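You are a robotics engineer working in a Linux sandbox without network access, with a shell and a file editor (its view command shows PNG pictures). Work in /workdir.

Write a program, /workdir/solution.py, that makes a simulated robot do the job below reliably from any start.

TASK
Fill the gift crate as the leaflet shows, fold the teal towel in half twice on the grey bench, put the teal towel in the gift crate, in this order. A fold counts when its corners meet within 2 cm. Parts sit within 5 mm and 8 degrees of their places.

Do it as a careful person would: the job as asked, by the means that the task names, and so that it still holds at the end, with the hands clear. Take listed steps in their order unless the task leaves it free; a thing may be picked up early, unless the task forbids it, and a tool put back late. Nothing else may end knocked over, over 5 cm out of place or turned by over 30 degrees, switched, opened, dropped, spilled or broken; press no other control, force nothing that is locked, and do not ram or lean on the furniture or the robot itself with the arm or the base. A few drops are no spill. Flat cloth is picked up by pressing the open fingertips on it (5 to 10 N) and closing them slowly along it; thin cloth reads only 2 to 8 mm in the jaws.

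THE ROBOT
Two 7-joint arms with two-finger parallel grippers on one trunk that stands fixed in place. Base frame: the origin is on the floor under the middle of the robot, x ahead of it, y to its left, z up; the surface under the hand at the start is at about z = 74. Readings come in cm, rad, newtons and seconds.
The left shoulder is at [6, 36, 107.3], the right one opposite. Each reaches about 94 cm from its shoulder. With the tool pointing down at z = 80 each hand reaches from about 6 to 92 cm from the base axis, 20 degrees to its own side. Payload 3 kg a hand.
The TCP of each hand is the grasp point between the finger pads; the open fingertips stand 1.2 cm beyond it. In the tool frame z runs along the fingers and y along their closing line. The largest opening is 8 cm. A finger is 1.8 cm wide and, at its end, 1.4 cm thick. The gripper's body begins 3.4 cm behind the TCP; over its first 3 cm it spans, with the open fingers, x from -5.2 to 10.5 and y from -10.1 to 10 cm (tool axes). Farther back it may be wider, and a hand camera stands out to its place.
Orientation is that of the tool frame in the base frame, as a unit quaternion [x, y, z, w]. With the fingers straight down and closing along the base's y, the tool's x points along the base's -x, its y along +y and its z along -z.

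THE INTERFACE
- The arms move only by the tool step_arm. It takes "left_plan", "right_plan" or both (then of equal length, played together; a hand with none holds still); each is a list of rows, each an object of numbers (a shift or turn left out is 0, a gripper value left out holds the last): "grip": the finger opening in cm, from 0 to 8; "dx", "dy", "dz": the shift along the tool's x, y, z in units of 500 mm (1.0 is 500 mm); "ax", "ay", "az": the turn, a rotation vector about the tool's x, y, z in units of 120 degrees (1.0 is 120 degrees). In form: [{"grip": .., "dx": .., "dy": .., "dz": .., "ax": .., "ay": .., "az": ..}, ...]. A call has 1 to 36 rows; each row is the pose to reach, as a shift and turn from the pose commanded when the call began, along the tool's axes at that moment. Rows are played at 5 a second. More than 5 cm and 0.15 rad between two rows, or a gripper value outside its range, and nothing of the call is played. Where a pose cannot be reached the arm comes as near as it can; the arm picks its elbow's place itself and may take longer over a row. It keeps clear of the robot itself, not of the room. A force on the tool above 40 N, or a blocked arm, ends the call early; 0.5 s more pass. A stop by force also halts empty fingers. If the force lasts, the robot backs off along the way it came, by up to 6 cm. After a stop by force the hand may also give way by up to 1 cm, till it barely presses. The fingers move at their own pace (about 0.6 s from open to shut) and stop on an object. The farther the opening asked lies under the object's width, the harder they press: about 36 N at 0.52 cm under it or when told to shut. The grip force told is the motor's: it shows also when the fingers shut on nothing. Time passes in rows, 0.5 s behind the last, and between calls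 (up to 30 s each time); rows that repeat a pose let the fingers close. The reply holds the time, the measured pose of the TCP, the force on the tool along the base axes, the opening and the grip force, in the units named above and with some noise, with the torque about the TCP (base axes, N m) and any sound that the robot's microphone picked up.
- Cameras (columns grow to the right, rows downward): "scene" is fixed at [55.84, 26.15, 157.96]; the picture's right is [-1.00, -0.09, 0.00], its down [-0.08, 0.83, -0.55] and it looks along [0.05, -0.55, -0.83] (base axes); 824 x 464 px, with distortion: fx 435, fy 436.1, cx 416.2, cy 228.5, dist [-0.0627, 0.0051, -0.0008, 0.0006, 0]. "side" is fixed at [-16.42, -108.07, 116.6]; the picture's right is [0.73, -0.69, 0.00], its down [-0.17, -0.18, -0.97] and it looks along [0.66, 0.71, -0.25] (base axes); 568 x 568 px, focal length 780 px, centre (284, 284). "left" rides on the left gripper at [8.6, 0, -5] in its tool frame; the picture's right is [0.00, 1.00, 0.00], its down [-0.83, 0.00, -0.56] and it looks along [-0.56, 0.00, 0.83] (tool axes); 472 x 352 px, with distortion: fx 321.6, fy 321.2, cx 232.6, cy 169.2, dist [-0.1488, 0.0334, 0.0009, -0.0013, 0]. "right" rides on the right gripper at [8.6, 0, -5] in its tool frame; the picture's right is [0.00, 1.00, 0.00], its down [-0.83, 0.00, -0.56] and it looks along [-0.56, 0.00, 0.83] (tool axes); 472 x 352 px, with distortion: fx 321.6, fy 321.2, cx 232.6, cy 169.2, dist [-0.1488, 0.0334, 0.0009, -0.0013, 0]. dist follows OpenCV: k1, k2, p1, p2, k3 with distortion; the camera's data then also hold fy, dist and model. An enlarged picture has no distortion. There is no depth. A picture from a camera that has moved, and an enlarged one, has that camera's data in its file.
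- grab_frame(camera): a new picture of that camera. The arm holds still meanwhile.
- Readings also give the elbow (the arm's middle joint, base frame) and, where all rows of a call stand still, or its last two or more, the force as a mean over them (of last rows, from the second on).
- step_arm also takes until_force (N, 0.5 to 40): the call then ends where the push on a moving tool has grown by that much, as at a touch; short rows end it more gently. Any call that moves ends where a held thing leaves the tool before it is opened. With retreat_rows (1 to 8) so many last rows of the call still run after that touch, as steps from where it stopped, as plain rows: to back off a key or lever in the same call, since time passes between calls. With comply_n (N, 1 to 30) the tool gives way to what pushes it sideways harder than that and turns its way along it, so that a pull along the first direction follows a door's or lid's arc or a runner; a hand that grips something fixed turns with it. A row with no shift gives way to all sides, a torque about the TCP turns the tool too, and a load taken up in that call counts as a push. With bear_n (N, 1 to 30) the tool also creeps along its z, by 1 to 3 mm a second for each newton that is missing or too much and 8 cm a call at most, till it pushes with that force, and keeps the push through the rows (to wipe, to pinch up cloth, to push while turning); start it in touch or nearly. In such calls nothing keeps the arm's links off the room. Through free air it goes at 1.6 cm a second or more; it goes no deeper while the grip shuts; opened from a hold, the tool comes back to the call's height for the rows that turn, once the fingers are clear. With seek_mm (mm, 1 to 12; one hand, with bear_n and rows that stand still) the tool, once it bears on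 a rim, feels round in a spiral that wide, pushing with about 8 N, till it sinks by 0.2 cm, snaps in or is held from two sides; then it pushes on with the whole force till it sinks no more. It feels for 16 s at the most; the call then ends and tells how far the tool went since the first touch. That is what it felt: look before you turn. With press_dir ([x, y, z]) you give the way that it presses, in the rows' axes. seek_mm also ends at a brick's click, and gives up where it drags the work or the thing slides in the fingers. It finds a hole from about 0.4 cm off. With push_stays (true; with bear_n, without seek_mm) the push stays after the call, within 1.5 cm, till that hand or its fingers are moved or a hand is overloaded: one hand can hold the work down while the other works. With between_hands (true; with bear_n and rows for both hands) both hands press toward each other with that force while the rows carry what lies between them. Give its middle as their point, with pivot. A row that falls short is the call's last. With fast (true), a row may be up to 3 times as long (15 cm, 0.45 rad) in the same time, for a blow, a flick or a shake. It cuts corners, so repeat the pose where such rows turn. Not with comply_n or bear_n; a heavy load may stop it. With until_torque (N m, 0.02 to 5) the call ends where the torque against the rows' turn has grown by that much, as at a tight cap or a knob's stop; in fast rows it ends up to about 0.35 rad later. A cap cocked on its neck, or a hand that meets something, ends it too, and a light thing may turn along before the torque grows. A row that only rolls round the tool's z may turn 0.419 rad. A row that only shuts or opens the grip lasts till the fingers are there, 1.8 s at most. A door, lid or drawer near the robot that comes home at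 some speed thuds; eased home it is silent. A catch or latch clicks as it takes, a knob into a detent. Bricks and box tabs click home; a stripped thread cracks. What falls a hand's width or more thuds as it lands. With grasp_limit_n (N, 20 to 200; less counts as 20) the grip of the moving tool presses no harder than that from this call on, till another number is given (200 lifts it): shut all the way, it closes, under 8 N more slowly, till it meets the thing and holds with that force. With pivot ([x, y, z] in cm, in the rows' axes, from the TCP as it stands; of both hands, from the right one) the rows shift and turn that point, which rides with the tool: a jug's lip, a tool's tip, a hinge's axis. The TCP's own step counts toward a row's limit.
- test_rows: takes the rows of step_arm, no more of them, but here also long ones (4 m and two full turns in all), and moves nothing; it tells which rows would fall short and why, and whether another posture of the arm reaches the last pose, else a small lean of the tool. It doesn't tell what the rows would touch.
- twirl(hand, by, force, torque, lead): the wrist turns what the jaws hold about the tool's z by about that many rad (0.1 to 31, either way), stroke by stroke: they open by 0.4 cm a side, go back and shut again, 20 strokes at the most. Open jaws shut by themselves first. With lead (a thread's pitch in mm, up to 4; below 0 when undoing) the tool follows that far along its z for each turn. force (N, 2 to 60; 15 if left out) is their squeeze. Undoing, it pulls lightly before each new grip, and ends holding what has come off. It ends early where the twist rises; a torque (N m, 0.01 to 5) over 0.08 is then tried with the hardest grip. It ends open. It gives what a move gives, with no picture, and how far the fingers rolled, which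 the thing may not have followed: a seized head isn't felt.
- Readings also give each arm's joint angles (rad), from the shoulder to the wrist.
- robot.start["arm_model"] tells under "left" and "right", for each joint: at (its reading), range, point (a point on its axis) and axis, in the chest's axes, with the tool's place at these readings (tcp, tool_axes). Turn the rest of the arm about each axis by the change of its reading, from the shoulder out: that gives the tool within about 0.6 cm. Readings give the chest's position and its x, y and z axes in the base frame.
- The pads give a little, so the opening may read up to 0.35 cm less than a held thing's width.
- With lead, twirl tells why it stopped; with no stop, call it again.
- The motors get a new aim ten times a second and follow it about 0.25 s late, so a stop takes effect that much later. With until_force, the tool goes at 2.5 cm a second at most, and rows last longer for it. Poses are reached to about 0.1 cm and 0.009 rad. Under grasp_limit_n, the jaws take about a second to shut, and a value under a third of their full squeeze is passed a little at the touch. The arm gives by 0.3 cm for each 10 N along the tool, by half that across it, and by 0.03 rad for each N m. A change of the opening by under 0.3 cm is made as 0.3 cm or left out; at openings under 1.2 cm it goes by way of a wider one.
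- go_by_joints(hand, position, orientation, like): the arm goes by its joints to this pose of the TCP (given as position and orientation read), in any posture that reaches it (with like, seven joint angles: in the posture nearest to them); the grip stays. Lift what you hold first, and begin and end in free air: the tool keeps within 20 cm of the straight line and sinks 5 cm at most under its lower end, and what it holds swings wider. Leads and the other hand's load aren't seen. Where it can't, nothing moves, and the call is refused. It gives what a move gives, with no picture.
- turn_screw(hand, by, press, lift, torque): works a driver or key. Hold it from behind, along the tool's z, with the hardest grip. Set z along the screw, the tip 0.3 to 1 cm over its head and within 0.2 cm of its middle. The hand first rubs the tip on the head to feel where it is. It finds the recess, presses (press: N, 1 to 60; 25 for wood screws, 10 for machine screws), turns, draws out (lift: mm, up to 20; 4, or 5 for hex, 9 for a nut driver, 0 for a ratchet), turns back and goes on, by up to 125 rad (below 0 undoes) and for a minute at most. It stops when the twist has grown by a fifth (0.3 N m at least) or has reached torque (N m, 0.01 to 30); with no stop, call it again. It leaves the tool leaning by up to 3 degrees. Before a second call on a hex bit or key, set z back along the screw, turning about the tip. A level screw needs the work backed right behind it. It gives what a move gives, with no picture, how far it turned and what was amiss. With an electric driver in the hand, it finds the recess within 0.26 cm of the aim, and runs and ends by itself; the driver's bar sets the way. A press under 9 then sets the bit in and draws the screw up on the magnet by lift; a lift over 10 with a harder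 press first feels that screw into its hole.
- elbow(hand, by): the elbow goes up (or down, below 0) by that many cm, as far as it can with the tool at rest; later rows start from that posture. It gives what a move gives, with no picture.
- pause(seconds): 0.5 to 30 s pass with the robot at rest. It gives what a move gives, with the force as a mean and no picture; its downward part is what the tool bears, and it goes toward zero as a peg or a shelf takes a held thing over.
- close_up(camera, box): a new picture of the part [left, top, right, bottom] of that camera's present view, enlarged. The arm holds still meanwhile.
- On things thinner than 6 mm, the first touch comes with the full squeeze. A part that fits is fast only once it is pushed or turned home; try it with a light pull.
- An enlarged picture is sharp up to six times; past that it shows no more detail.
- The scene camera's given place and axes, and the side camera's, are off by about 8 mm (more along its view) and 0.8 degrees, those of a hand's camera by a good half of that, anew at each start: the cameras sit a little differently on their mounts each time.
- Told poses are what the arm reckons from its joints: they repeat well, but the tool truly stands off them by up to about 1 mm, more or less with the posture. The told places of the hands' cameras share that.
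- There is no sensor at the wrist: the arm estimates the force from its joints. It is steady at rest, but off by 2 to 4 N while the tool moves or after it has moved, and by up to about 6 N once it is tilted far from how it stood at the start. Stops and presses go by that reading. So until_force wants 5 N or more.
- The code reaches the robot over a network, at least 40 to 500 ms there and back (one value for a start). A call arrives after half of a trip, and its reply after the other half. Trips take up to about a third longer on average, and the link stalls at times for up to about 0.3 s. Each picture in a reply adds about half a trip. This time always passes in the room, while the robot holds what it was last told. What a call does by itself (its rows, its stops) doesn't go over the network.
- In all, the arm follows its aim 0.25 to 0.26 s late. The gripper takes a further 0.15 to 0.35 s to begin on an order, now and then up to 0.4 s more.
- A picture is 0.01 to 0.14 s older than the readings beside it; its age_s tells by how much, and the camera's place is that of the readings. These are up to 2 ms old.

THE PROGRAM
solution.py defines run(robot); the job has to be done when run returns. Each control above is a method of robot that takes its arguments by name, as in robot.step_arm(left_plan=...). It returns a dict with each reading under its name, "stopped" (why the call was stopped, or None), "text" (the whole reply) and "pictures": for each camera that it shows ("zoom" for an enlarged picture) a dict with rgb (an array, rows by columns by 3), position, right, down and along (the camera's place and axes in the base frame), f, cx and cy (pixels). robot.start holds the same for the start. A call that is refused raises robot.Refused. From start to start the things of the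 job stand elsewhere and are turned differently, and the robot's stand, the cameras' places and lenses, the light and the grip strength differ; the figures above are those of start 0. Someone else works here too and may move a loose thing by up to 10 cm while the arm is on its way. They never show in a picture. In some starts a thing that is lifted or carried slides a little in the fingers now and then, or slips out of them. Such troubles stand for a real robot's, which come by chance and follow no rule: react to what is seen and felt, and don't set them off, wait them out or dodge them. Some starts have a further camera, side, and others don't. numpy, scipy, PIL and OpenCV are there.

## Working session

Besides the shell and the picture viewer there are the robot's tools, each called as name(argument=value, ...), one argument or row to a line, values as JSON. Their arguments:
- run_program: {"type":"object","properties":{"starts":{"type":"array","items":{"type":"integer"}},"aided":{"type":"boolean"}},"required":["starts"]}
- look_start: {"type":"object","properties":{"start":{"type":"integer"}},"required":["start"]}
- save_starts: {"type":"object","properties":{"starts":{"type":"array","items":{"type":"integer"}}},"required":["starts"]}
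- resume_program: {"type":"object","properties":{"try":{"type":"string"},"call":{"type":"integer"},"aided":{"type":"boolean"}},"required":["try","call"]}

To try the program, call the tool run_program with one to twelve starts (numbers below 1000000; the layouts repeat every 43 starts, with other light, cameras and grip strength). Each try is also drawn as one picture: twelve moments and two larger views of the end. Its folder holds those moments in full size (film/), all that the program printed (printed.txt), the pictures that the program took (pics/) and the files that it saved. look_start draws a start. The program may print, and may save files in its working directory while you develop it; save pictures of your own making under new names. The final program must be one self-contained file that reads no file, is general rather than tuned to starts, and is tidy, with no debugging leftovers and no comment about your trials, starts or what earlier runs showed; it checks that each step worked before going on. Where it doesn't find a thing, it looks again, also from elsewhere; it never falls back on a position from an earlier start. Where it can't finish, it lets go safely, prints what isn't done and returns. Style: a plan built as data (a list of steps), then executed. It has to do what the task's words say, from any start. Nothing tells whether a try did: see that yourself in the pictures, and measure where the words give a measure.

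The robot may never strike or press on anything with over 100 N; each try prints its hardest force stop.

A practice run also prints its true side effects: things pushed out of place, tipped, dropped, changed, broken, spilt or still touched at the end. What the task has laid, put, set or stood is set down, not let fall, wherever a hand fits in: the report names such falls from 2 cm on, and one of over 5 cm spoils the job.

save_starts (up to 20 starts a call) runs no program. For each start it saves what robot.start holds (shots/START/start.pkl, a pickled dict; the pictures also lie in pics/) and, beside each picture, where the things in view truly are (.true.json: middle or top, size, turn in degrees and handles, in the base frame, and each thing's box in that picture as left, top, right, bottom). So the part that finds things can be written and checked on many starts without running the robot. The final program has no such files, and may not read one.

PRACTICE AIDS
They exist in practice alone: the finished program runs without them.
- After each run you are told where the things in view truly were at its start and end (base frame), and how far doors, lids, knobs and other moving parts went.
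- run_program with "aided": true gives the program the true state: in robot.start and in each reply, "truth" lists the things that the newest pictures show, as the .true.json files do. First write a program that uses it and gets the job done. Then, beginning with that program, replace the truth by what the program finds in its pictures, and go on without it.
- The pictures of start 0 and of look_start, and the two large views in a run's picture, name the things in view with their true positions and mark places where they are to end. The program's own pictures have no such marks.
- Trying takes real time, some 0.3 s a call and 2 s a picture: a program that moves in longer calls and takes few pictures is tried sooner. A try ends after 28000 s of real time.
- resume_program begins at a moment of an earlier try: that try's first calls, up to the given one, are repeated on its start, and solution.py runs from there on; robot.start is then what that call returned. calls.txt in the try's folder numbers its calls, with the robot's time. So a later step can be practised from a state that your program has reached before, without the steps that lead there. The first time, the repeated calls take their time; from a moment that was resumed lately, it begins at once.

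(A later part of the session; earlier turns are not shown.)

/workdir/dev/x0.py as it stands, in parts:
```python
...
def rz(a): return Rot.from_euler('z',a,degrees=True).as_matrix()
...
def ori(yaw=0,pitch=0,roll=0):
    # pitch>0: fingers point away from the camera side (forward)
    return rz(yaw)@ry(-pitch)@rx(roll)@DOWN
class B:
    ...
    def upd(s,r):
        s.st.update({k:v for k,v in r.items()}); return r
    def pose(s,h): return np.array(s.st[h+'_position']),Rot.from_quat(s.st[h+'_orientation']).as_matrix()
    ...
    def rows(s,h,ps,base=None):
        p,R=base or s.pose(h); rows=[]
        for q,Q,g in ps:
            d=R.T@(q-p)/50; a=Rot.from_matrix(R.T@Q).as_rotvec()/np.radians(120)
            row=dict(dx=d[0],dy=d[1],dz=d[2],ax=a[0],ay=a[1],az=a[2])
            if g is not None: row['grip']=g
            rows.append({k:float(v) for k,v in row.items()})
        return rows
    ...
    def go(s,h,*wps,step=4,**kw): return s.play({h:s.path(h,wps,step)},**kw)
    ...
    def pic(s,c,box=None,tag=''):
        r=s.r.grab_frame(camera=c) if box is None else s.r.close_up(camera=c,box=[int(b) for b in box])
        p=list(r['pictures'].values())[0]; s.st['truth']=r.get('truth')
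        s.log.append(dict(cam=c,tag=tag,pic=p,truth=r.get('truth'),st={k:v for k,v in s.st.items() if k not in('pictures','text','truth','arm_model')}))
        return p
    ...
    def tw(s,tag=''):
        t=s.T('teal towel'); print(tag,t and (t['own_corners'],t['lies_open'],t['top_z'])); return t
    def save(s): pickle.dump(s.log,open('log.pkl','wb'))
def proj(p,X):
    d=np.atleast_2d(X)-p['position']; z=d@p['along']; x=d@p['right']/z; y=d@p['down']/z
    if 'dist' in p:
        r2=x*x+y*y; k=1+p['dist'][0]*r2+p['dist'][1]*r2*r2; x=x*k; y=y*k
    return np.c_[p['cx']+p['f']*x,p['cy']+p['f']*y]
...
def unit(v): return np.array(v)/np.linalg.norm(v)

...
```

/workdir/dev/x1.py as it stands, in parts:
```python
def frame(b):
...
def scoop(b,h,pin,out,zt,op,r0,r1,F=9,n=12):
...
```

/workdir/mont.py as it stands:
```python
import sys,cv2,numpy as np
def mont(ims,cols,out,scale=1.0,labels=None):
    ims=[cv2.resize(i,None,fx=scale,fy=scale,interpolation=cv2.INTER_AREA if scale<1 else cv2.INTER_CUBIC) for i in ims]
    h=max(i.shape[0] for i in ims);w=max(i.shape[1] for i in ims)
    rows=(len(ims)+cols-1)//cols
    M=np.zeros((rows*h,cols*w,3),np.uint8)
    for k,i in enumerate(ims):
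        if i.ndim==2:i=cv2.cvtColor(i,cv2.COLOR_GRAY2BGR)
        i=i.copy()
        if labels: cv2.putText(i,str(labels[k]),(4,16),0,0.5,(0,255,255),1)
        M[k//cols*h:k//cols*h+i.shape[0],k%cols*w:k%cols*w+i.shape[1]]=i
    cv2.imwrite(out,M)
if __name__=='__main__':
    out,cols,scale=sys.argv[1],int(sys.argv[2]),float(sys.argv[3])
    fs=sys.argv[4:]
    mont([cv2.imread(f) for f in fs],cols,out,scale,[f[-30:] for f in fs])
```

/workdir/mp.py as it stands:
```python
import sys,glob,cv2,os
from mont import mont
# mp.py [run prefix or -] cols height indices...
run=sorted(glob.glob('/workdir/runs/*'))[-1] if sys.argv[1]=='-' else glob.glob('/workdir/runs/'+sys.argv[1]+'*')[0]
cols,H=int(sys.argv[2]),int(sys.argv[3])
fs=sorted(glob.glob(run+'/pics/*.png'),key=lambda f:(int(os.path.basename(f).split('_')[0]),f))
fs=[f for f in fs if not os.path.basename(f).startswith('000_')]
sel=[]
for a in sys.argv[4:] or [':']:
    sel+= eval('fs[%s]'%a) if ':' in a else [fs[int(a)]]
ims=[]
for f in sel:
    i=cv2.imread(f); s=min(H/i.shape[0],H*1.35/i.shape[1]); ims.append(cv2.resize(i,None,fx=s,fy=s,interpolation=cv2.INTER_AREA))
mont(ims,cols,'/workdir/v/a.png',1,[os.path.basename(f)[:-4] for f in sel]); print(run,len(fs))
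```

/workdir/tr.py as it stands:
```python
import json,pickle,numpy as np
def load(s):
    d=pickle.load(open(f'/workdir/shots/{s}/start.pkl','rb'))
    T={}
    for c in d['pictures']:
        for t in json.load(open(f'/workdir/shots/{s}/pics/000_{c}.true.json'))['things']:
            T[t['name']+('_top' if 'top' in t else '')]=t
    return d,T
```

View /workdir/v/a.png

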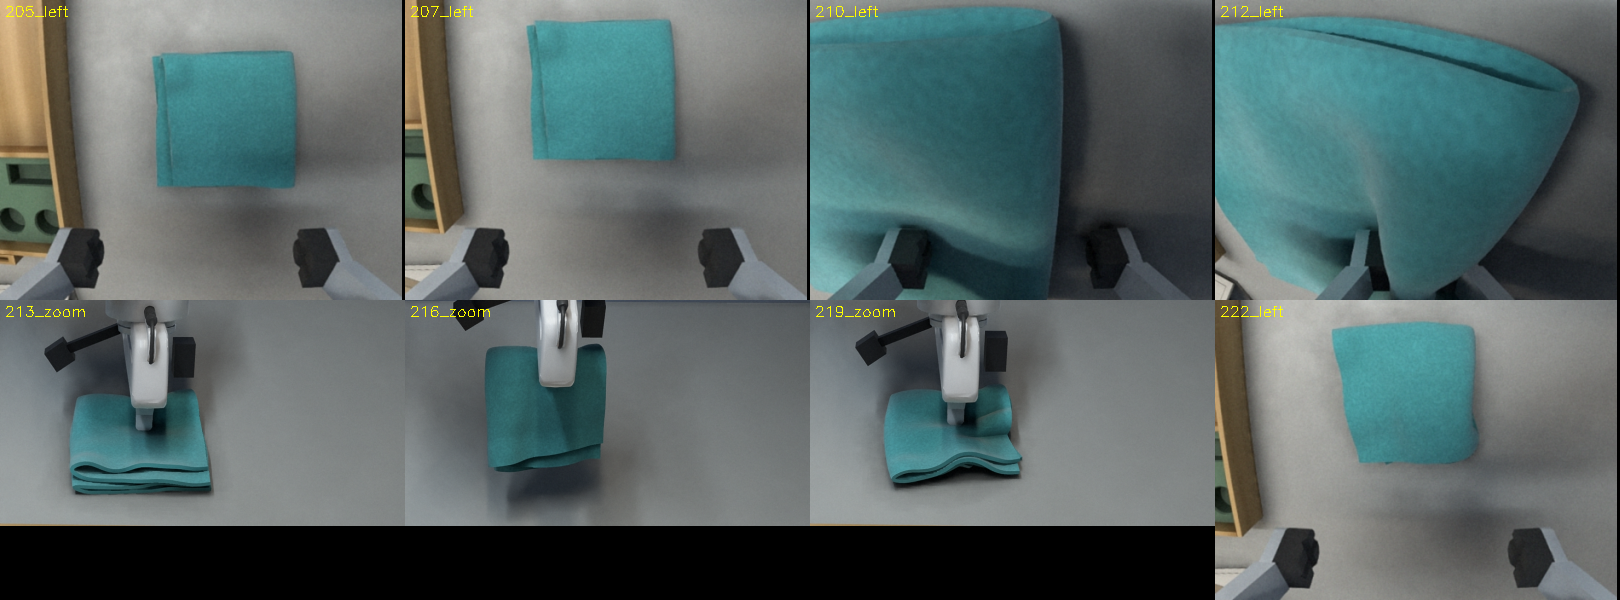

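```bash
cd /workdir
cat > dev/e16.py <<'E'
def carry(b,pin,out,op,r0,r1):
    P,yaw,sg=scoop(b,'left',pin,out,75.5,op,r0,r1); b.tw('pinched'); b.pic('scene',[400,60,600,180])
    g=b.pose('left')[0][:2]; z=b.pose('left')[0][2]; o=P[-1][1]
    b.go('left',([*(g-out*1),81],o),([*(g-out*6),88],o),([*(g-out*11),94],o),step=2); b.upd(b.r.pause(seconds=1)); b.pic('scene',[400,20,620,160]); b.tw('hang')
    b.go('left',([*(g-out*11),88],None),([*(g-out*7),84],o),([*(g-out*2),80],o),([*(g),z+0.3],o),step=1.5); b.tw('down'); b.pic('scene',[400,60,600,180])
    b.upd(b.r.step_arm(left_plan=b.rows('left',P[::-1],P[-1][:2])))
def run(robot):
    b=B(robot); b.go('right',([40,-45,105],ori(0))); b.pic('left')
    for v in VAR:
        p,a,c=frame(b); ea,ec=unit(a),unit(c); print(v)
        if v[0]=='spine': carry(b,p+a+c/2-ea*v[1],ea,*v[2:])
        if v[0]=='side': carry(b,p+c+a/2-ec*v[1],ec,*v[2:])
        if v[0]=='open': carry(b,p+a/2+ec*v[1],-ec,*v[2:])
        if v[0]=='end': carry(b,p+c/2+ea*v[1],-ea,*v[2:])
    frame(b)
VAR=[('end',4.5,6.0,10,18),('end',4.0,5.5,10,18)]
E
cat dev/x0.py dev/x1.py dev/e16.py > solution.py
```

```text
(no output)
```

resume_program(
  try="017_start11",
  call=162,
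  aided=true,
)

```text
start 11: the program ran to its end; ended at 375 s after 32 calls; force stops 0; side effects: none; picture: runs/020_start11/film.png
truly, at the start (base frame, cm): gift crate middle [60.1, -19.5, 76.5], turned -90.0 degrees; small shampoo bottle middle [62.9, -42.7, 78.8], turned -90.0 degrees; small body wash bottle middle [68.6, -39.5, 78.8], turned -90.0 degrees; small lotion bottle middle [62.9, -36.3, 78.8], turned -90.0 degrees; hand cream jar middle [40.1, -37.6, 76.2], turned -62.0 degrees; guest soap carton middle [57.2, -39.5, 77.5], turned -90.0 degrees; lip balm middle [52.0, -41.2, 77.7], turned 98.0 degrees; scent roller middle [52.0, -35.3, 78.4], turned -90.0 degrees; nail brush carton middle [46.3, -47.9, 76.6], turned -13.0 degrees; gift card middle [73.9, -39.5, 78.9], turned -90.0 degrees; teal towel middle [59.9, 5.2, 76.1], its own corners [[54.9, -0.2, 75.9], [56.9, 8.3, 74.2], [52.3, 4.7, 74.3], [72.3, -1.6, 74.4]], 24% lying open; grey bench top [78.5, -33.5, 74.0], turned -90.0 degrees; gift crate top [53.6, -19.5, 74.6], turned -90.0 degrees; toiletries holder middle [59.1, -39.5, 75.7], turned -90.0 degrees
truly, at the end (base frame, cm): gift crate middle [60.1, -19.5, 76.5], turned -90.0 degrees; small shampoo bottle middle [62.9, -42.7, 78.8], turned -90.0 degrees; small body wash bottle middle [68.6, -39.5, 78.8], turned -90.0 degrees; small lotion bottle middle [62.9, -36.3, 78.8], turned -90.0 degrees; hand cream jar middle [40.1, -37.6, 76.2], turned -62.0 degrees; guest soap carton middle [57.2, -39.5, 77.5], turned -90.0 degrees; lip balm middle [52.0, -41.2, 77.7], turned 98.0 degrees; scent roller middle [52.0, -35.3, 78.4], turned -90.0 degrees; nail brush carton middle [46.3, -47.9, 76.6],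 turned -13.0 degrees; gift card middle [73.9, -39.5, 78.9], turned -90.0 degrees; teal towel middle [61.2, 9.4, 75.3], its own corners [[68.7, 3.2, 74.9], [68.2, 2.0, 75.6], [67.9, 3.6, 76.2], [67.9, 1.5, 74.3]], 26% lying open; grey bench top [78.5, -33.5, 74.0], turned -90.0 degrees; gift crate top [53.6, -19.5, 74.6], turned -90.0 degrees; toiletries holder middle [59.1, -39.5, 75.7], turned -90.0 degrees
  rel [[0.3, 0.3], [-0.7, 0.3], [1.1, 0.5]] z [74.9 75.8 76.3 74.3] max 1.8 size [14.7 13.8]
('end', 4.5, 6.0, 10, 18)
pressed left t 335.2 real 6 [61.64, 3.07, 76.09] F [0.0, -0.5, 4.3] w 5.99 0.1
shut left t 338.8 real 15 [61.69, 5.42, 76.19] F [2.7, -2.7, 8.7] w 1.47 31.7
pinched ([[67.5, 2.5, 75.4], [67.3, 2.4, 77.9], [66.9, 5.1, 78.8], [67.4, 2.2, 74.3]], 0.24, 78.8)
hang ([[66.8, 12.9, 92.2], [67.4, 13.5, 95.2], [67.6, 17.2, 95.6], [66.2, 12.2, 91.3]], 0.11, 95.9)
down ([[67.9, 2.7, 75.5], [67.5, 2.3, 77.4], [66.9, 5.1, 79.1], [66.7, 1.6, 74.3]], 0.24, 79.1)
  rel [[1.3, -0.5], [0.2, -0.1], [1.9, 0.1]] z [74.9 75.7 76.3 74.3] max 1.9 size [14.1 14.3]
('end', 4.0, 5.5, 10, 18)
pressed left t 357.2 real 49 [61.54, 3.38, 76.17] F [1.9, -4.2, 4.7] w 5.49 0.0
shut left t 360.9 real 57 [61.6, 5.45, 76.28] F [1.7, -4.1, 8.7] w 1.51 31.9
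pinched ([[68.0, 2.6, 75.0], [67.0, 2.2, 77.2], [66.9, 4.3, 78.3], [66.9, 1.6, 74.3]], 0.25, 78.3)
hang ([[67.4, 12.8, 91.9], [67.2, 13.1, 94.3], [68.1, 16.5, 95.1], [65.9, 11.8, 91.2]], 0.11, 95.7)
down ([[68.1, 3.1, 74.9], [67.1, 2.3, 76.7], [67.1, 4.4, 78.1], [66.7, 1.7, 74.3]], 0.24, 78.5)
  rel [[1.7, -0.8], [0.5, -0.3], [2.1, 0.0]] z [74.9 75.6 76.2 74.3] max 2.1 size [14.1 14.3]
```

```bash
cd /workdir; python mp.py - 4 300 -12:
```

```text
/workdir/runs/020_start11 15
```

View /workdir/v/a.png

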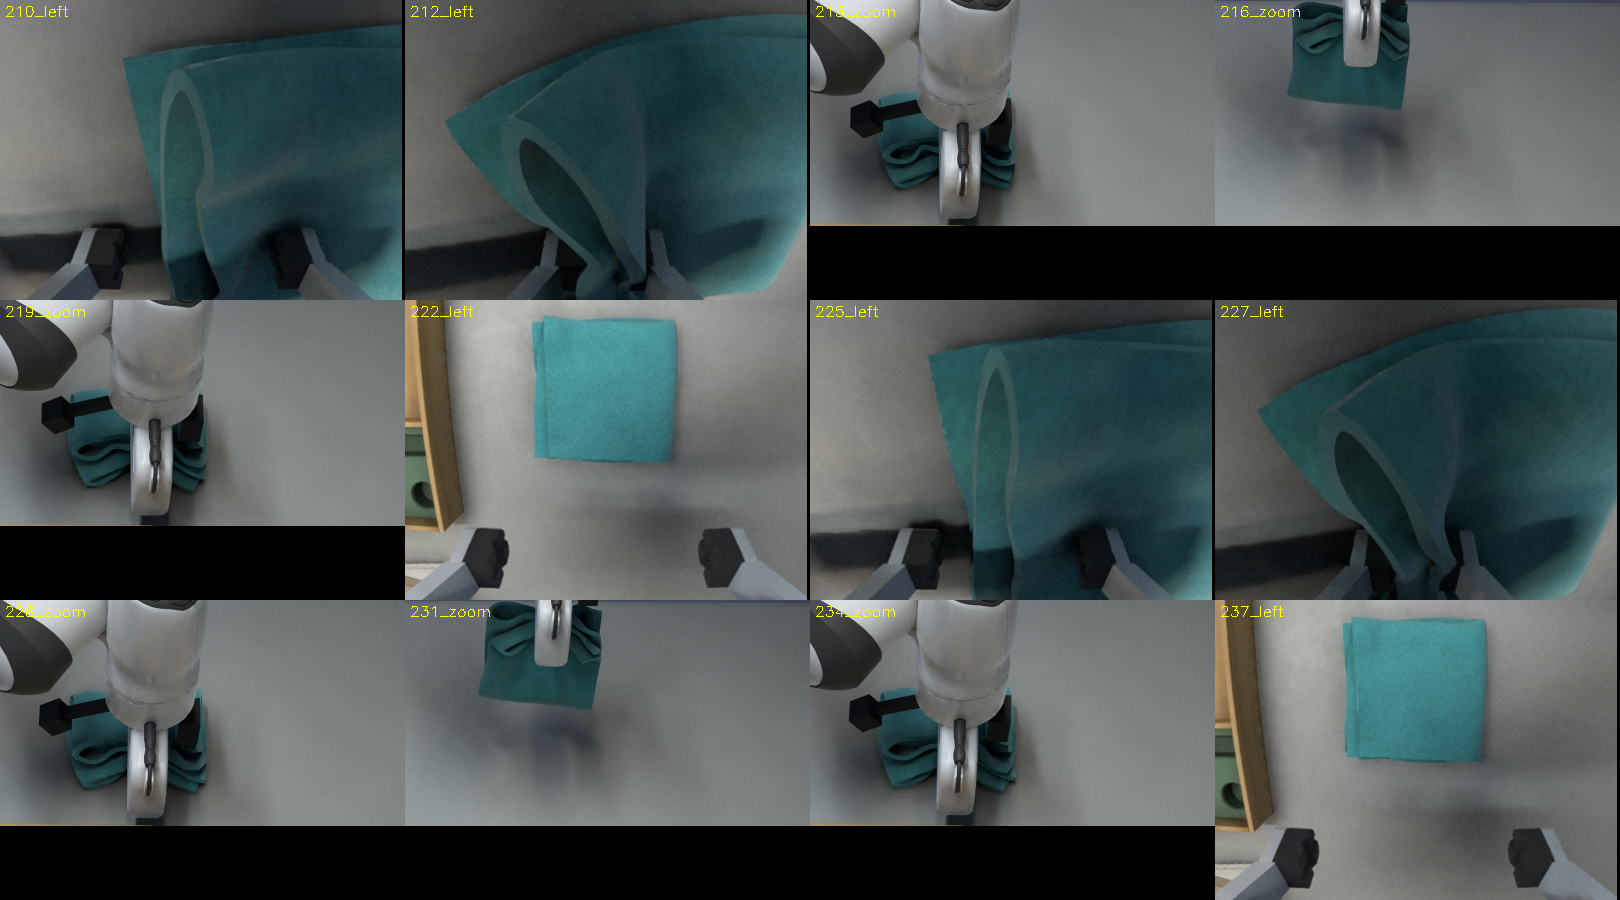

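```bash
cd /workdir
ls runs/005_start1/pics runs/004_start1/pics | grep png | tr '\n' ' '; cat dev/e2.py; python - <<'E'
import cv2
from mont import mont
mont([cv2.imread('/workdir/runs/005_start1/pics/%s_right.png'%i) for i in ('009','012','014','019')],2,'/workdir/v/a.png',1.6,['a','b','c','d'])
E
```

```text
000_left.png 000_right.png 000_scene.png 000_side.png 001_zoom.png 002_zoom.png 003_zoom.png 004_zoom.png 005_zoom.png 006_zoom.png 007_zoom.png 010_right.png 012_zoom.png 013_zoom.png 000_left.png 000_right.png 000_scene.png 000_side.png 002_zoom.png 004_zoom.png 007_zoom.png 009_right.png 012_right.png 014_right.png 016_right.png 019_right.png 023_left.png 024_zoom.png 027_left.png 032_left.png 034_left.png 035_scene.png 037_left.png 038_side.png 040_scene.png 042_side.png def run(robot):
    b=B(robot)
    b.go('left',([52,6,122],ori(0)))
    b.go('right',([44,-28,100],ori(75,56)))
    ims=[]
    for yaw in (-90,-45,0,45,90,135):
        b.go('left',([52,6,122],ori(yaw))); b.pic('right',[100,0,372,352],'hang'); b.tw(yaw)
    b.go('left',([52,6,122],ori(0)))
    b.go('right',([40,-45,105],ori(0)))
    b.go('left',([68,38,117],ori(45)),step=3)
    b.go('left',([68,38,111],None),([60,22,96],None),([52,4,84],None),([49,-2,77],None),step=2)
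    b.grip('left',3); b.go('left',([49,-2,90],None),([66,14,112],ori(0,-34),8)); b.pic('left'); b.tw(); b.pic('scene')
    b.save()
```

View /workdir/v/a.png

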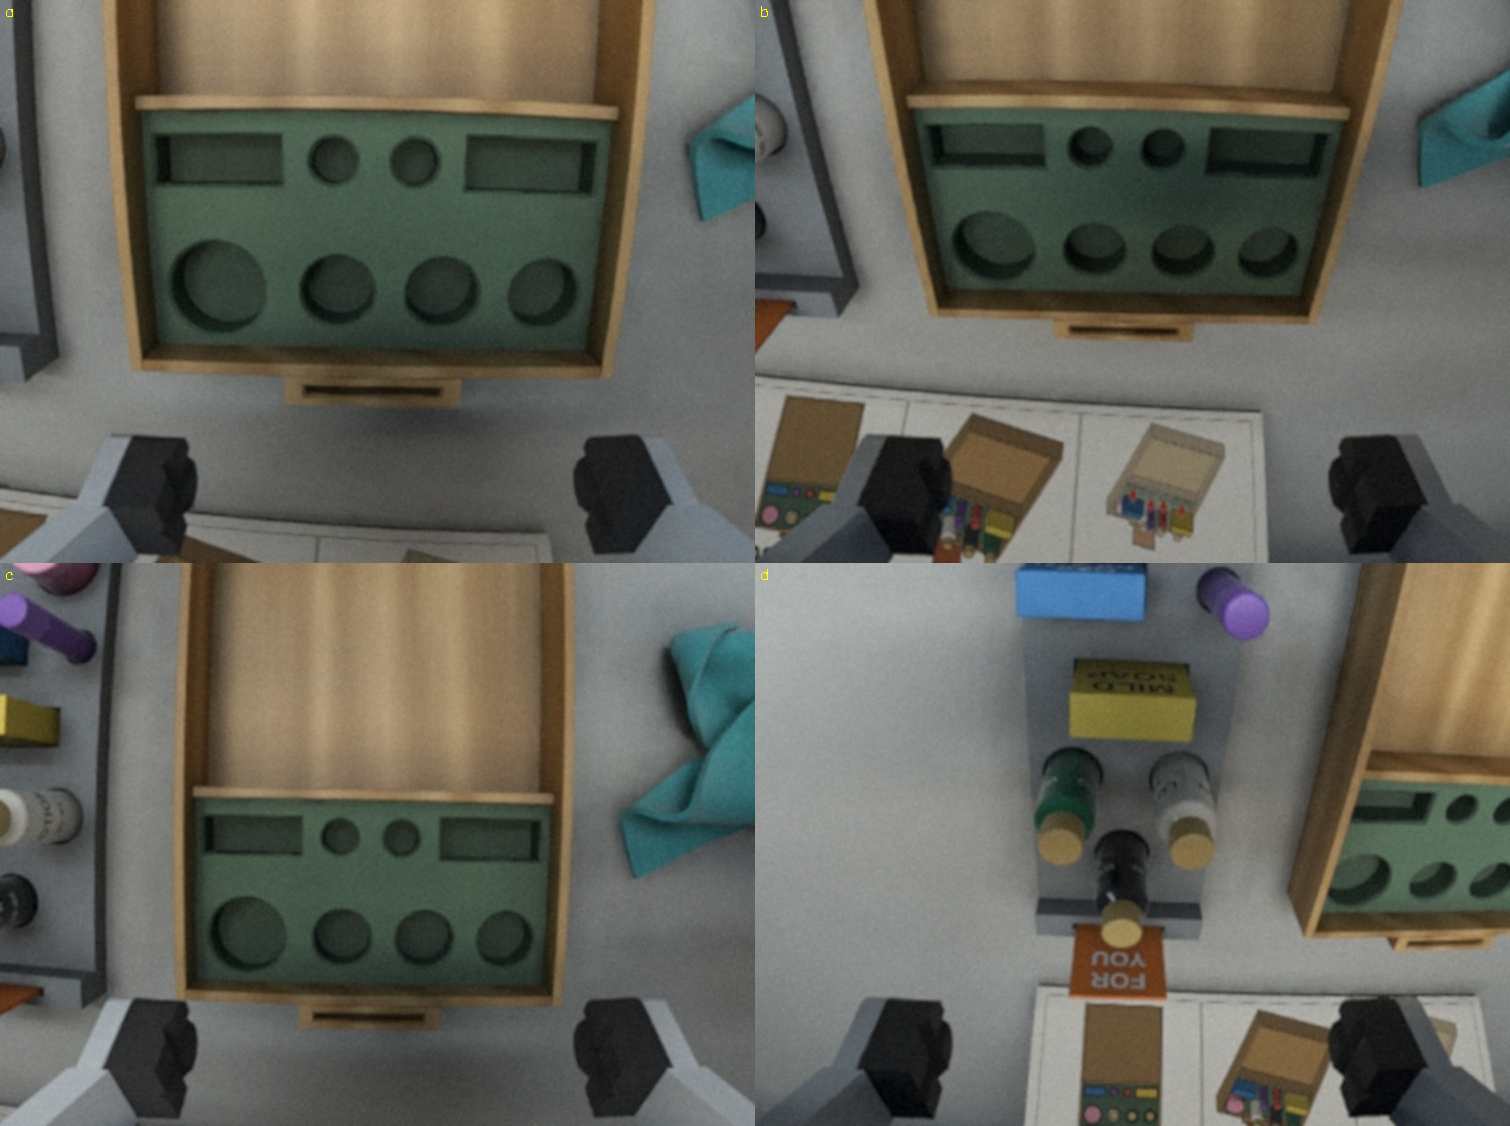

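```bash
cd /workdir; cat > dev/e17.py <<'E'
def view(b,h,tgt,yaw,pitch,dist):
    R=ori(yaw,pitch); al=R@unit([-.56,0,.83]); cam=np.array(tgt)-al*dist
    return cam-R@[8.6,0,-5],R
def boxof(p,X,m=4):
    u=proj(p,X); return [max(0,u[:,0].min()-m),max(0,u[:,1].min()-m),min(471,u[:,0].max()+m),min(351,u[:,1].max()+m)]
def run(robot):
    b=B(robot); b.go('left',([45,30,112],ori(0))); b.pic('scene'); T=[t for t in b.st['truth'] if t['name']=='gift crate' and 'top' not in t][0]; print(T)
    c=np.array(T['middle']); Rc=rz(T['turn_deg']+90) if 'turn_deg' in T else rz([v for k,v in T.items() if 'turn' in k][0]+90)
    L=lambda x,y,z: c*[1,1,0]+Rc@[x,y,0]+[0,0,z]
    h='right'
    for yaw,pitch,d in [(0,-20,24),(0,10,26),(60,-10,26),(110,0,26),(-60,-10,26),(-110,0,26),(0,-30,36)]:
        p,R=view(b,h,L(11,0,77),yaw,pitch,d); b.go(h,(p,R,8)); pic=b.pic(h,tag='crate')
        for y in (-6,6):
            b.pic(h,boxof(pic,[L(x,y+yy,z) for x in (3,18) for yy in (-6,6) for z in (77,79)]),tag='cratez')
    p,R=view(b,h,L(32,-8,86),0,25,36); b.go(h,(p+[0,0,4],R)); pic=b.pic(h,tag='leaf')
    for bx in ([0,0,236,176],[236,0,471,176],[0,130,236,306],[236,130,471,306]): b.pic(h,bx,tag='leafz')
    b.go(h,(L(0,0,100),ori(0),0))
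    for x,y in [(-6,0),(9.2,0),(12.7,-7.2),(12.7,-2.4),(4.2,0),(15.8,-6),(16.9,3.4)]:
        b.go(h,(L(x,y,83),ori(0))); b.upd(robot.pause(seconds=.5)); b.go(h,(L(x,y,74.5),None),until_force=5,step=0.4); print((x,y),np.round(b.st[h+'_position'][2]-1.2,2),b.st[h+'_wrist_force']); b.go(h,(L(x,y,83),None))
    b.save()
E
python - <<'E'
from tr import load
d,T=load(3)
for k,v in T.items(): print(k,{a:b for a,b in v.items() if a not in('name',)})
E
cat dev/x0.py dev/e17.py > solution.py
```

```text
gift crate {'centre': [60.0, -24.7, 76.5], 'size': [22.2, 34.6, 5.0], 'yaw': -87.0, 'tilt': 0, 'foot_top_z': [74.0, 79.0], 'box': [198, 305, 381, 381]}
small shampoo bottle {'centre': [62.9, -47.7, 78.8], 'size': [3.2, 3.2, 8.8], 'yaw': -90.0, 'tilt': 0, 'foot_top_z': [74.4, 83.2], 'box': [385, 322, 402, 365]}
small body wash bottle {'centre': [68.6, -44.5, 78.8], 'size': [3.2, 3.2, 8.8], 'yaw': -90.0, 'tilt': 0, 'foot_top_z': [74.4, 83.2], 'box': [392, 314, 405, 354]}
small lotion bottle {'centre': [62.9, -41.3, 78.8], 'size': [3.2, 3.2, 8.8], 'yaw': -90.0, 'tilt': 0, 'foot_top_z': [74.4, 83.2], 'box': [359, 317, 375, 341]}
hand cream jar {'centre': [46.2, -41.8, 76.6], 'size': [4.4, 4.4, 4.4], 'yaw': -90.0, 'tilt': 0, 'foot_top_z': [74.4, 78.8], 'box': [302, 356, 326, 380]}
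guest soap carton {'centre': [57.2, -44.5, 77.5], 'size': [5.8, 2.2, 6.2], 'yaw': -90.0, 'tilt': 0, 'foot_top_z': [74.4, 80.6], 'box': [347, 336, 378, 370]}
lip balm {'centre': [51.3, -52.9, 77.3], 'size': [1.9, 1.9, 6.6], 'yaw': 103.0, 'tilt': 0, 'foot_top_z': [74.0, 80.6], 'box': [375, 354, 386, 393]}
scent roller {'centre': [52.0, -40.3, 78.4], 'size': [1.9, 1.9, 8.0], 'yaw': -90.0, 'tilt': 0, 'foot_top_z': [74.4, 82.4], 'box': [323, 331, 333, 369]}
nail brush carton {'centre': [52.0, -47.0, 77.0], 'size': [5.6, 2.0, 5.2], 'yaw': -90.0, 'tilt': 0, 'foot_top_z': [74.4, 79.6], 'box': [341, 350, 372, 380]}
gift card {'centre': [73.9, -44.5, 78.9], 'size': [6.0, 0.3, 9.0], 'yaw': -90.0, 'tilt': 0, 'foot_top_z': [74.4, 83.4], 'box': [400, 307, 425, 341]}
teal towel {'centre': [53.1, 9.6, 76.1], 'corners': [[46.1, 13.9, 74.3], [49.0, 1.9, 76.4], [65.5, 2.2, 74.3], [54.7, 20.6, 76.2]], 'top_z': 79.6, 'own_corners': [[46.1, 5.9, 75.2], [50.8, 12.8, 74.2], [46.1, 13.9, 74.3], [65.5, 2.2, 74.3]], 'lies_open': 0.24, 'box': [144, 302, 226, 335]}
grey bench_top {'top': [78.5, -38.5, 74.0], 'size': [181.0, 79.0], 'yaw': -90.0}
gift crate_top {'top': [53.5, -25.0, 74.6], 'size': [21.0, 20.4], 'yaw': -87.0}
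toiletries holder {'centre': [59.1, -44.5, 75.7], 'size': [11.6, 31.7, 3.4], 'yaw': -90.0, 'tilt': 0, 'foot_top_z': [74.0, 77.4], 'box': [290, 333, 438, 399]}
```

```bash
cd /workdir; sed -i "s/c=np.array(T\['middle'\]).*/c=np.array(T['centre']); Rc=rz(T['yaw']+90)/; s/; print(T)//" dev/e17.py; cat dev/x0.py dev/e17.py > solution.py
```

```text
(no output)
```

run_program(
  starts=[3],
  aided=true,
)

```text
start 3: the program ran to its end; ended at 89 s after 65 calls; force stops 0; side effects: none; picture: runs/021_start3/film.png
truly, at the start (base frame, cm): gift crate middle [60.0, -24.7, 76.5], turned -87.0 degrees; small shampoo bottle middle [62.9, -47.7, 78.8], turned -90.0 degrees; small body wash bottle middle [68.6, -44.5, 78.8], turned -90.0 degrees; small lotion bottle middle [62.9, -41.3, 78.8], turned -90.0 degrees; hand cream jar middle [46.2, -41.8, 76.6], turned -90.0 degrees; guest soap carton middle [57.2, -44.5, 77.5], turned -90.0 degrees; lip balm middle [51.3, -52.9, 77.3], turned 103.0 degrees; scent roller middle [52.0, -40.3, 78.4], turned -90.0 degrees; nail brush carton middle [52.0, -47.0, 77.0], turned -90.0 degrees; gift card middle [73.9, -44.5, 78.9], turned -90.0 degrees; teal towel middle [53.1, 9.6, 76.1], its own corners [[46.1, 5.9, 75.2], [50.8, 12.8, 74.2], [46.1, 13.9, 74.3], [65.5, 2.2, 74.3]], 24% lying open; grey bench top [78.5, -38.5, 74.0], turned -90.0 degrees; gift crate top [53.5, -25.0, 74.6], turned -87.0 degrees; toiletries holder middle [59.1, -44.5, 75.7], turned -90.0 degrees
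truly, at the end (base frame, cm): gift crate middle [60.2, -24.6, 76.5], turned -87.0 degrees; small shampoo bottle middle [62.9, -47.7, 78.8], turned -90.0 degrees; small body wash bottle middle [68.6, -44.5, 78.8], turned -90.0 degrees; small lotion bottle middle [62.9, -41.3, 78.8], turned -90.0 degrees; hand cream jar middle [46.2, -41.8, 76.6], turned -90.0 degrees; guest soap carton middle [57.2, -44.5, 77.5], turned -90.0 degrees; lip balm middle [51.3, -52.9, 77.3], turned 103.0 degrees; scent roller middle [52.0, -40.3, 78.4], turned -90.0 degrees; nail brush carton middle [52.0, -47.0, 77.0], turned -90.0 degrees; gift card middle [73.9, -44.5, 78.9], turned -90.0 degrees; teal towel middle [53.1, 9.6, 76.1], its own corners [[46.1, 5.9, 75.2], [50.8, 12.8, 74.2], [46.1, 13.9, 74.3], [65.5, 2.2, 74.3]], 24% lying open; grey bench top [78.5, -38.5, 74.0], turned -90.0 degrees; gift crate top [53.7, -25.0, 74.6], turned -87.0 degrees; gift set leaflet middle [95.3, -31.5, 87.3], turned -104.0 degrees; toiletries holder middle [59.1, -44.5, 75.7], turned -90.0 degrees; wide security case middle [87.5, -16.1, 44.1], turned -90.0 degrees
  !! ['right hand out of reach, approached as far as the arm can: row 15 (row 15: the arm is stretched; short by 0.6 cm and 0.087 rad)']
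(-6, 0) 74.61 [-2.2, 1.3, 1.2]
(9.2, 0) 77.02 [-1.3, 0.9, 1.0]
(12.7, -7.2) 75.01 [-1.3, 1.0, 0.3]
(12.7, -2.4) 76.98 [-0.4, -0.1, 1.9]
(4.2, 0) 77.61 [-1.3, -0.6, 0.0]
(15.8, -6) 78.99 [-0.8, 1.2, 1.8]
(16.9, 3.4) 78.99 [-1.0, 0.5, 1.4]
```

```bash
cd /workdir; python mp.py - 4 350 2:4 5:7 8:10 11:13 -4:
```

```text
/workdir/runs/021_start3 27
```

View /workdir/v/a.png

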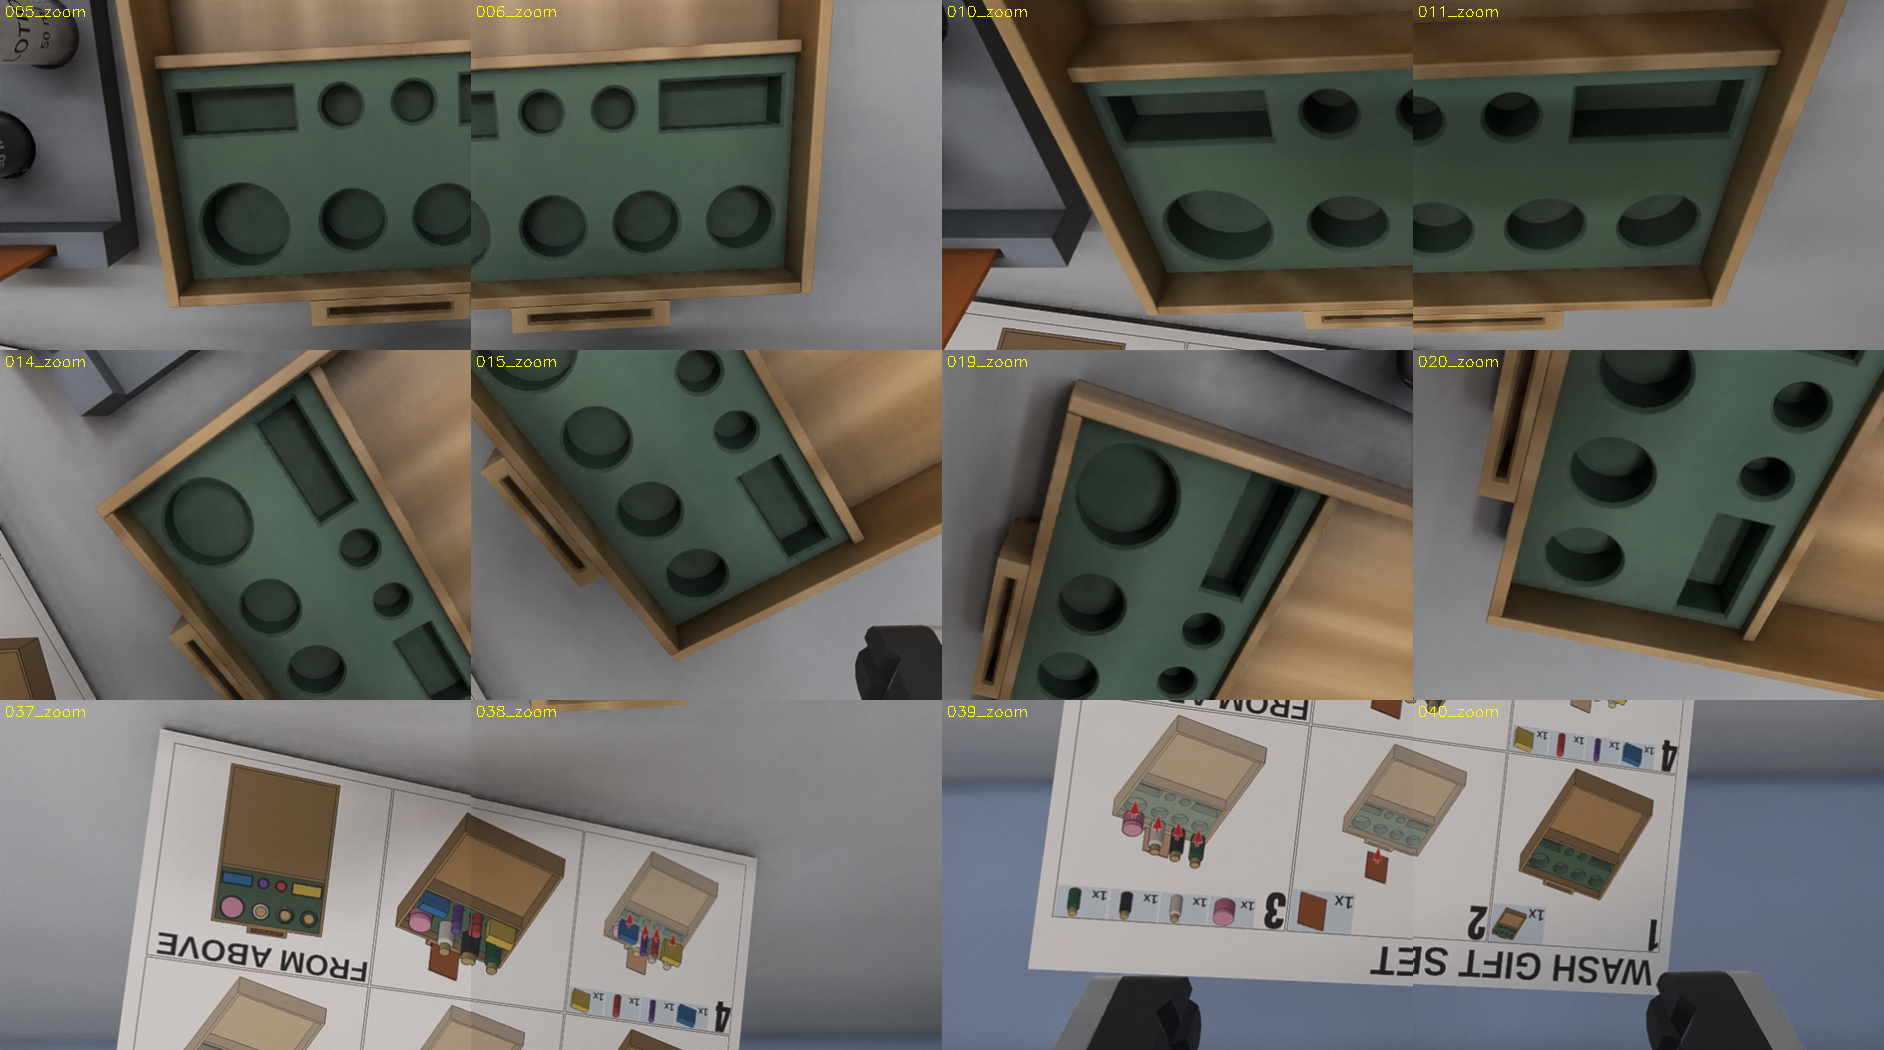

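```bash
cd /workdir
python - <<'E'
from tr import load
import numpy as np, collections
names=collections.Counter()
def R(a): a=np.radians(a); return np.array([[np.cos(a),-np.sin(a)],[np.sin(a),np.cos(a)]])
for s in range(43):
    d,T=load(s); names.update(T.keys())
    c=T['gift crate']; cc=np.array(c['centre'][:2]); Rc=R(c['yaw']+90)
    h=T.get('toiletries holder'); l=T.get('gift set leaflet'); t=T.get('teal towel'); bt=T['grey bench_top']
    f=lambda p: np.round((np.array(p[:2])-cc)@Rc,0).astype(int).tolist()
    Rb=R(bt['yaw']+90); fb=lambda p: np.round((np.array(p[:2])-bt['top'][:2])@Rb+[39.5,0],0).astype(int).tolist()
    loose=[(k.split()[-2][:4] if k.endswith(('bottle','carton')) else k.split()[-1],f(v['centre'])) for k,v in T.items() if 'foot_top_z' in v and v['foot_top_z'][0]==74.0 and v['size'][0]<7]
    gap=None
    if l:
        n=R(l['yaw']+90)[:,0]; foot=np.array(l['centre'][:2])-n*l['size'][1]/2
        gap=[round(float((foot-np.array(p[:2]))@n),1) for p in ([T['gift card']['centre']] if 'gift card' in T else [])+[cc+Rc@[16.5,0]]]
    print(s,np.round(cc).astype(int).tolist(),int(c['yaw']+90),'B',int(bt['yaw']+90),fb(cc),'H',h and (f(h['centre']),int(h['yaw']+90)),'T',t and f(t['centre']),'L',l and (f(l['centre']),int(l['yaw']+90)),gap,loose)
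print(names)
E
```

```text
0 [64, -24] -4 B 0 [20, 14] H ([2, -20], 0) T [-1, 24] L None None [('brus', [-4, -30])]
1 [63, -24] -1 B 0 [19, 15] H ([2, -23], -2) T [-1, 27] L None None [('balm', [-16, -15])]
2 [58, -20] -1 B 0 [19, 14] H ([1, -20], 0) T [3, 28] L ([32, -2], -6) [5.1, 6.4] [('balm', [-16, -27])]
3 [60, -25] 3 B 0 [21, 14] H ([-2, -20], 0) T [-5, 35] L None None [('balm', [-10, -28])]
4 [66, -16] 1 B 0 [22, 13] H ([-2, -19], 0) T [-2, 29] L None None [('balm', [-4, -28])]
5 [70, -21] -1 B 0 [21, 13] H None T [-3, 28] L None None []
6 [59, -20] -3 B 0 [20, 13] H ([1, -19], 0) T [7, 36] L None None [('balm', [-15, -26])]
7 [70, -25] -2 B 0 [21, 14] H ([0, -20], 0) T [-1, 28] L None None [('balm', [-17, -25])]
8 [74, -19] -2 B 0 [20, 15] H ([1, -21], 0) T [-2, 29] L None None [('balm', [-13, -30])]
9 [71, -19] -2 B 0 [22, 15] H ([-1, -21], 0) T [-2, 29] L None None [('balm', [-19, -19])]
10 [50, -18] -9 B 0 [21, 15] H ([3, -21], 0) T [-4, 27] L None None [('balm', [-13, -32]), ('brus', [-5, -31])]
11 [60, -20] 0 B 0 [21, 14] H ([-1, -20], 0) T [0, 25] L None None [('jar', [-20, -18]), ('brus', [-14, -28])]Traceback (most recent call last):
  File "<stdin>", line 8, in <module>
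KeyError: 'grey bench_top'
```

```bash
cd /workdir; python - <<'E'
from tr import load
import numpy as np, collections
names=collections.Counter()
def R(a): a=np.radians(a); return np.array([[np.cos(a),-np.sin(a)],[np.sin(a),np.cos(a)]])
for s in range(43):
    d,T=load(s); names.update(T.keys())
    if s<12: continue
    c=T.get('gift crate'); 
    if not c: print(s,'no crate'); continue
    cc=np.array(c['centre'][:2]); Rc=R(c['yaw']+90)
    h=T.get('toiletries holder'); l=T.get('gift set leaflet'); t=T.get('teal towel'); bt=T.get('grey bench_top')
    f=lambda p: np.round((np.array(p[:2])-cc)@Rc,0).astype(int).tolist()
    fb=lambda p: np.round((np.array(p[:2])-bt['top'][:2])@R(bt['yaw']+90)+[39.5,0],0).astype(int).tolist()
    loose=[(k.split()[-2][:4] if k.endswith(('bottle','carton')) else k.split()[-1],f(v['centre'])) for k,v in T.items() if 'foot_top_z' in v and v['foot_top_z'][0]==74.0 and v['size'][0]<7]
    gap=''
    if l:
        n=R(l['yaw']+90)[:,0]; foot=np.array(l['centre'][:2])-n*l['size'][1]/2
        gap=[round(float((foot-np.array(p[:2]))@n),1) for p in ([T['gift card']['centre']] if 'gift card' in T else [])+[cc+Rc@[16.5,0]]]
    print(s,np.round(cc).astype(int).tolist(),int(c['yaw']+90),'B',bt and (int(bt['yaw']+90),fb(cc)),'H',h and (f(h['centre']),int(h['yaw']+90)),'T',t and f(t['centre']),l and ('L',f(l['centre']),int(l['yaw']+90)) or '',gap,loose)
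print(names)
E
```

```text
12 [64, -20] 0 B None H None T [3, 34]   [('brus', [-4, -28])]
13 [61, -20] -2 B (0, [22, 14]) H ([-1, -20], 0) T [-5, 35]   [('jar', [-20, -19]), ('balm', [-3, -28]), ('brus', [-9, -28])]
14 [56, -25] 1 B (0, [22, 14]) H ([-2, -20], 0) T [-2, 29] ('L', [31, -13], 1) [8.3, 4.6] [('balm', [-5, -26]), ('brus', [-11, -27])]
15 [71, -24] 0 B None H ([-2, -21], 0) T [-2, 24]   []
16 [66, -20] 3 B (0, [22, 14]) H ([-3, -19], 0) T [-2, 31]   [('balm', [-10, -28]), ('brus', [-19, -27])]
17 [75, -19] 3 B None H ([-2, -20], 0) T [2, 27]   [('balm', [-11, -28]), ('brus', [-16, -28])]
18 [59, -20] 2 B (0, [20, 14]) H ([-1, -20], 0) T [4, 37]   [('loti', [16, -28]), ('balm', [-16, -31])]
19 [59, -14] 0 B (0, [20, 14]) H ([0, -20], 0) T [2, 35]   []
20 [73, -19] -2 B None H None T [-2, 33]   [('balm', [-1, -28])]
21 [55, -5] 3 B (0, [21, 13]) H ([-2, -19], 0) T [-2, 32] ('L', [32, -3], 5) [10.3, 5.8] []
22 [60, -20] 0 B (0, [22, 14]) H ([-2, -20], 0) T [4, 34]   [('balm', [-19, -27])]
23 [53, -19] 184 B (0, [24, 15]) H ([6, 20], 0) T [-2, -31] ('L', [-30, 11], 1) [10.6, 37.4] [('balm', [12, 28])]
24 [59, -20] 0 B (0, [20, 14]) H ([0, -19], -1) T [7, 30]   [('balm', [-17, -28])]
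25 [69, -14] -2 B (0, [20, 14]) H ([1, -20], 0) T [-4, 30]   [('balm', [-12, -29])]
26 [66, -15] 1 B (0, [22, 14]) H ([-2, -19], 0) T [-3, 33] ('L', [31, -7], 4) [9.1, 4.3] [('brus', [-6, -28])]
27 [55, -14] 1 B (0, [21, 14]) H ([-2, -20], 0) T [-7, 33] ('L', [34, -18], -6) [10.6, 9.9] [('balm', [-16, -29])]
28 [70, -24] 4 B (0, [21, 14]) H None T [3, 35]   [('balm', [-6, -27])]
29 [44, 6] 0 B (0, [20, 14]) H ([0, -20], 0) T [7, 35] ('L', [35, -15], -4) [10.4, 9.9] [('wash', [16, -27]), ('balm', [-15, -29])]
30 [68, -20] -2 B (0, [20, 14]) H None T [5, 31]   [('balm', [-16, -28])]
31 [61, -15] -2 B (0, [22, 14]) H ([-1, -20], 0) T [-5, 37]   [('brus', [-4, -28])]
32 [55, -4] -4 B (0, [21, 14]) H ([1, -20], 0) T [-4, 33] ('L', [36, -6], 2) [12.1, 9.1] []
33 [67, 32] 44 B (45, [21, 14]) H None T [2, 25]   [('balm', [-15, -29])]
34 [64, -24] 0 B (0, [20, 14]) H ([0, -20], 0) T [2, 34]   [('balm', [-16, -28])]
35 [56, -24] 5 B (0, [22, 14]) H ([-3, -20], 0) T [1, 27]   [('balm', [-12, -27]), ('brus', [-19, -27])]
36 [61, -24] 4 B (0, [22, 14]) H ([-3, -20], 0) T [6, 27]   [('balm', [-21, -23]), ('brus', [-15, -27])]
37 [53, 4] 0 B (0, [19, 13]) H ([1, -19], 0) T [3, 32] ('L', [33, -15], -11) [6.4, 9.4] [('balm', [-15, -28])]
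38 [68, -19] -2 B (0, [19, 14]) H None T [0, 34]   [('balm', [-15, -26])]
39 [59, -14] 0 B (0, [20, 14]) H ([0, -20], 0) T [-2, 33] ('L', [34, -4], -13) [6.3, 8.9] []
40 [64, -14] 0 B (0, [20, 15]) H ([0, -21], 0) T [-2, 31]   [('balm', [-17, -28])]
41 [54, -20] -1 B (0, [20, 13]) H ([1, -19], 0) T [3, 31]   []
42 [48, -19] -4 B (0, [19, 15]) H ([2, -21], 0) T [-6, 31] ('L', [32, -3], 3) [7.2, 5.2] [('brus', [0, -30])]
Counter({'gift crate': 43, 'small shampoo bottle': 43, 'small body wash bottle': 43, 'small lotion bottle': 43, 'hand cream jar': 43, 'guest soap carton': 43, 'lip balm': 43, 'scent roller': 43, 'nail brush carton': 43, 'gift card': 43, 'teal towel': 43, 'gift crate_top': 43, 'grey bench_top': 39, 'toiletries holder': 36, 'gift set leaflet': 11})
```

```bash
cd /workdir
cat > geo0.py <<'E'
import pickle,numpy as np,cv2
from scipy.optimize import least_squares
from scipy.ndimage import map_coordinates
exec(open('dev/x0.py').read())
log=pickle.load(open('runs/021_start3/log.pkl','rb'))
V=[l for l in log if l['tag']=='cratez']
Rc=rz(3); c=np.array([60,-24.7,0])
def orth(p,z,res=.03):
    X,Y=np.meshgrid(np.arange(19,2,-res),np.arange(12,-12,-res),indexing='ij')
    u=proj(p,np.c_[X.ravel(),Y.ravel(),np.full(X.size,z)]@Rc.T+c).astype(np.float32).reshape(*X.shape,2)
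    return cv2.remap(p['rgb'],u[...,0],u[...,1],cv2.INTER_LINEAR)
if __name__=='__main__':
  out=[]
  for z in (77,79):
    a,b=orth(V[0]['pic'],z),orth(V[1]['pic'],z); a[:,:400]=b[:,:400]
    a=np.clip(a*1.5,0,255).astype(np.uint8)
    for x in range(3,19): r=int((19-x)/.03); a[r,::4]=255; cv2.putText(a,str(x),(0,r),0,.4,(255,0,0))
    for y in range(-11,12): r=int((12-y)/.03); a[::4,r]=255; cv2.putText(a,str(y),(r,10),0,.4,(255,0,0))
    out.append(a)
  cv2.imwrite('v/a.png',np.hstack(out)[...,::-1])
E
python geo0.py
```

```text
(no output)
```

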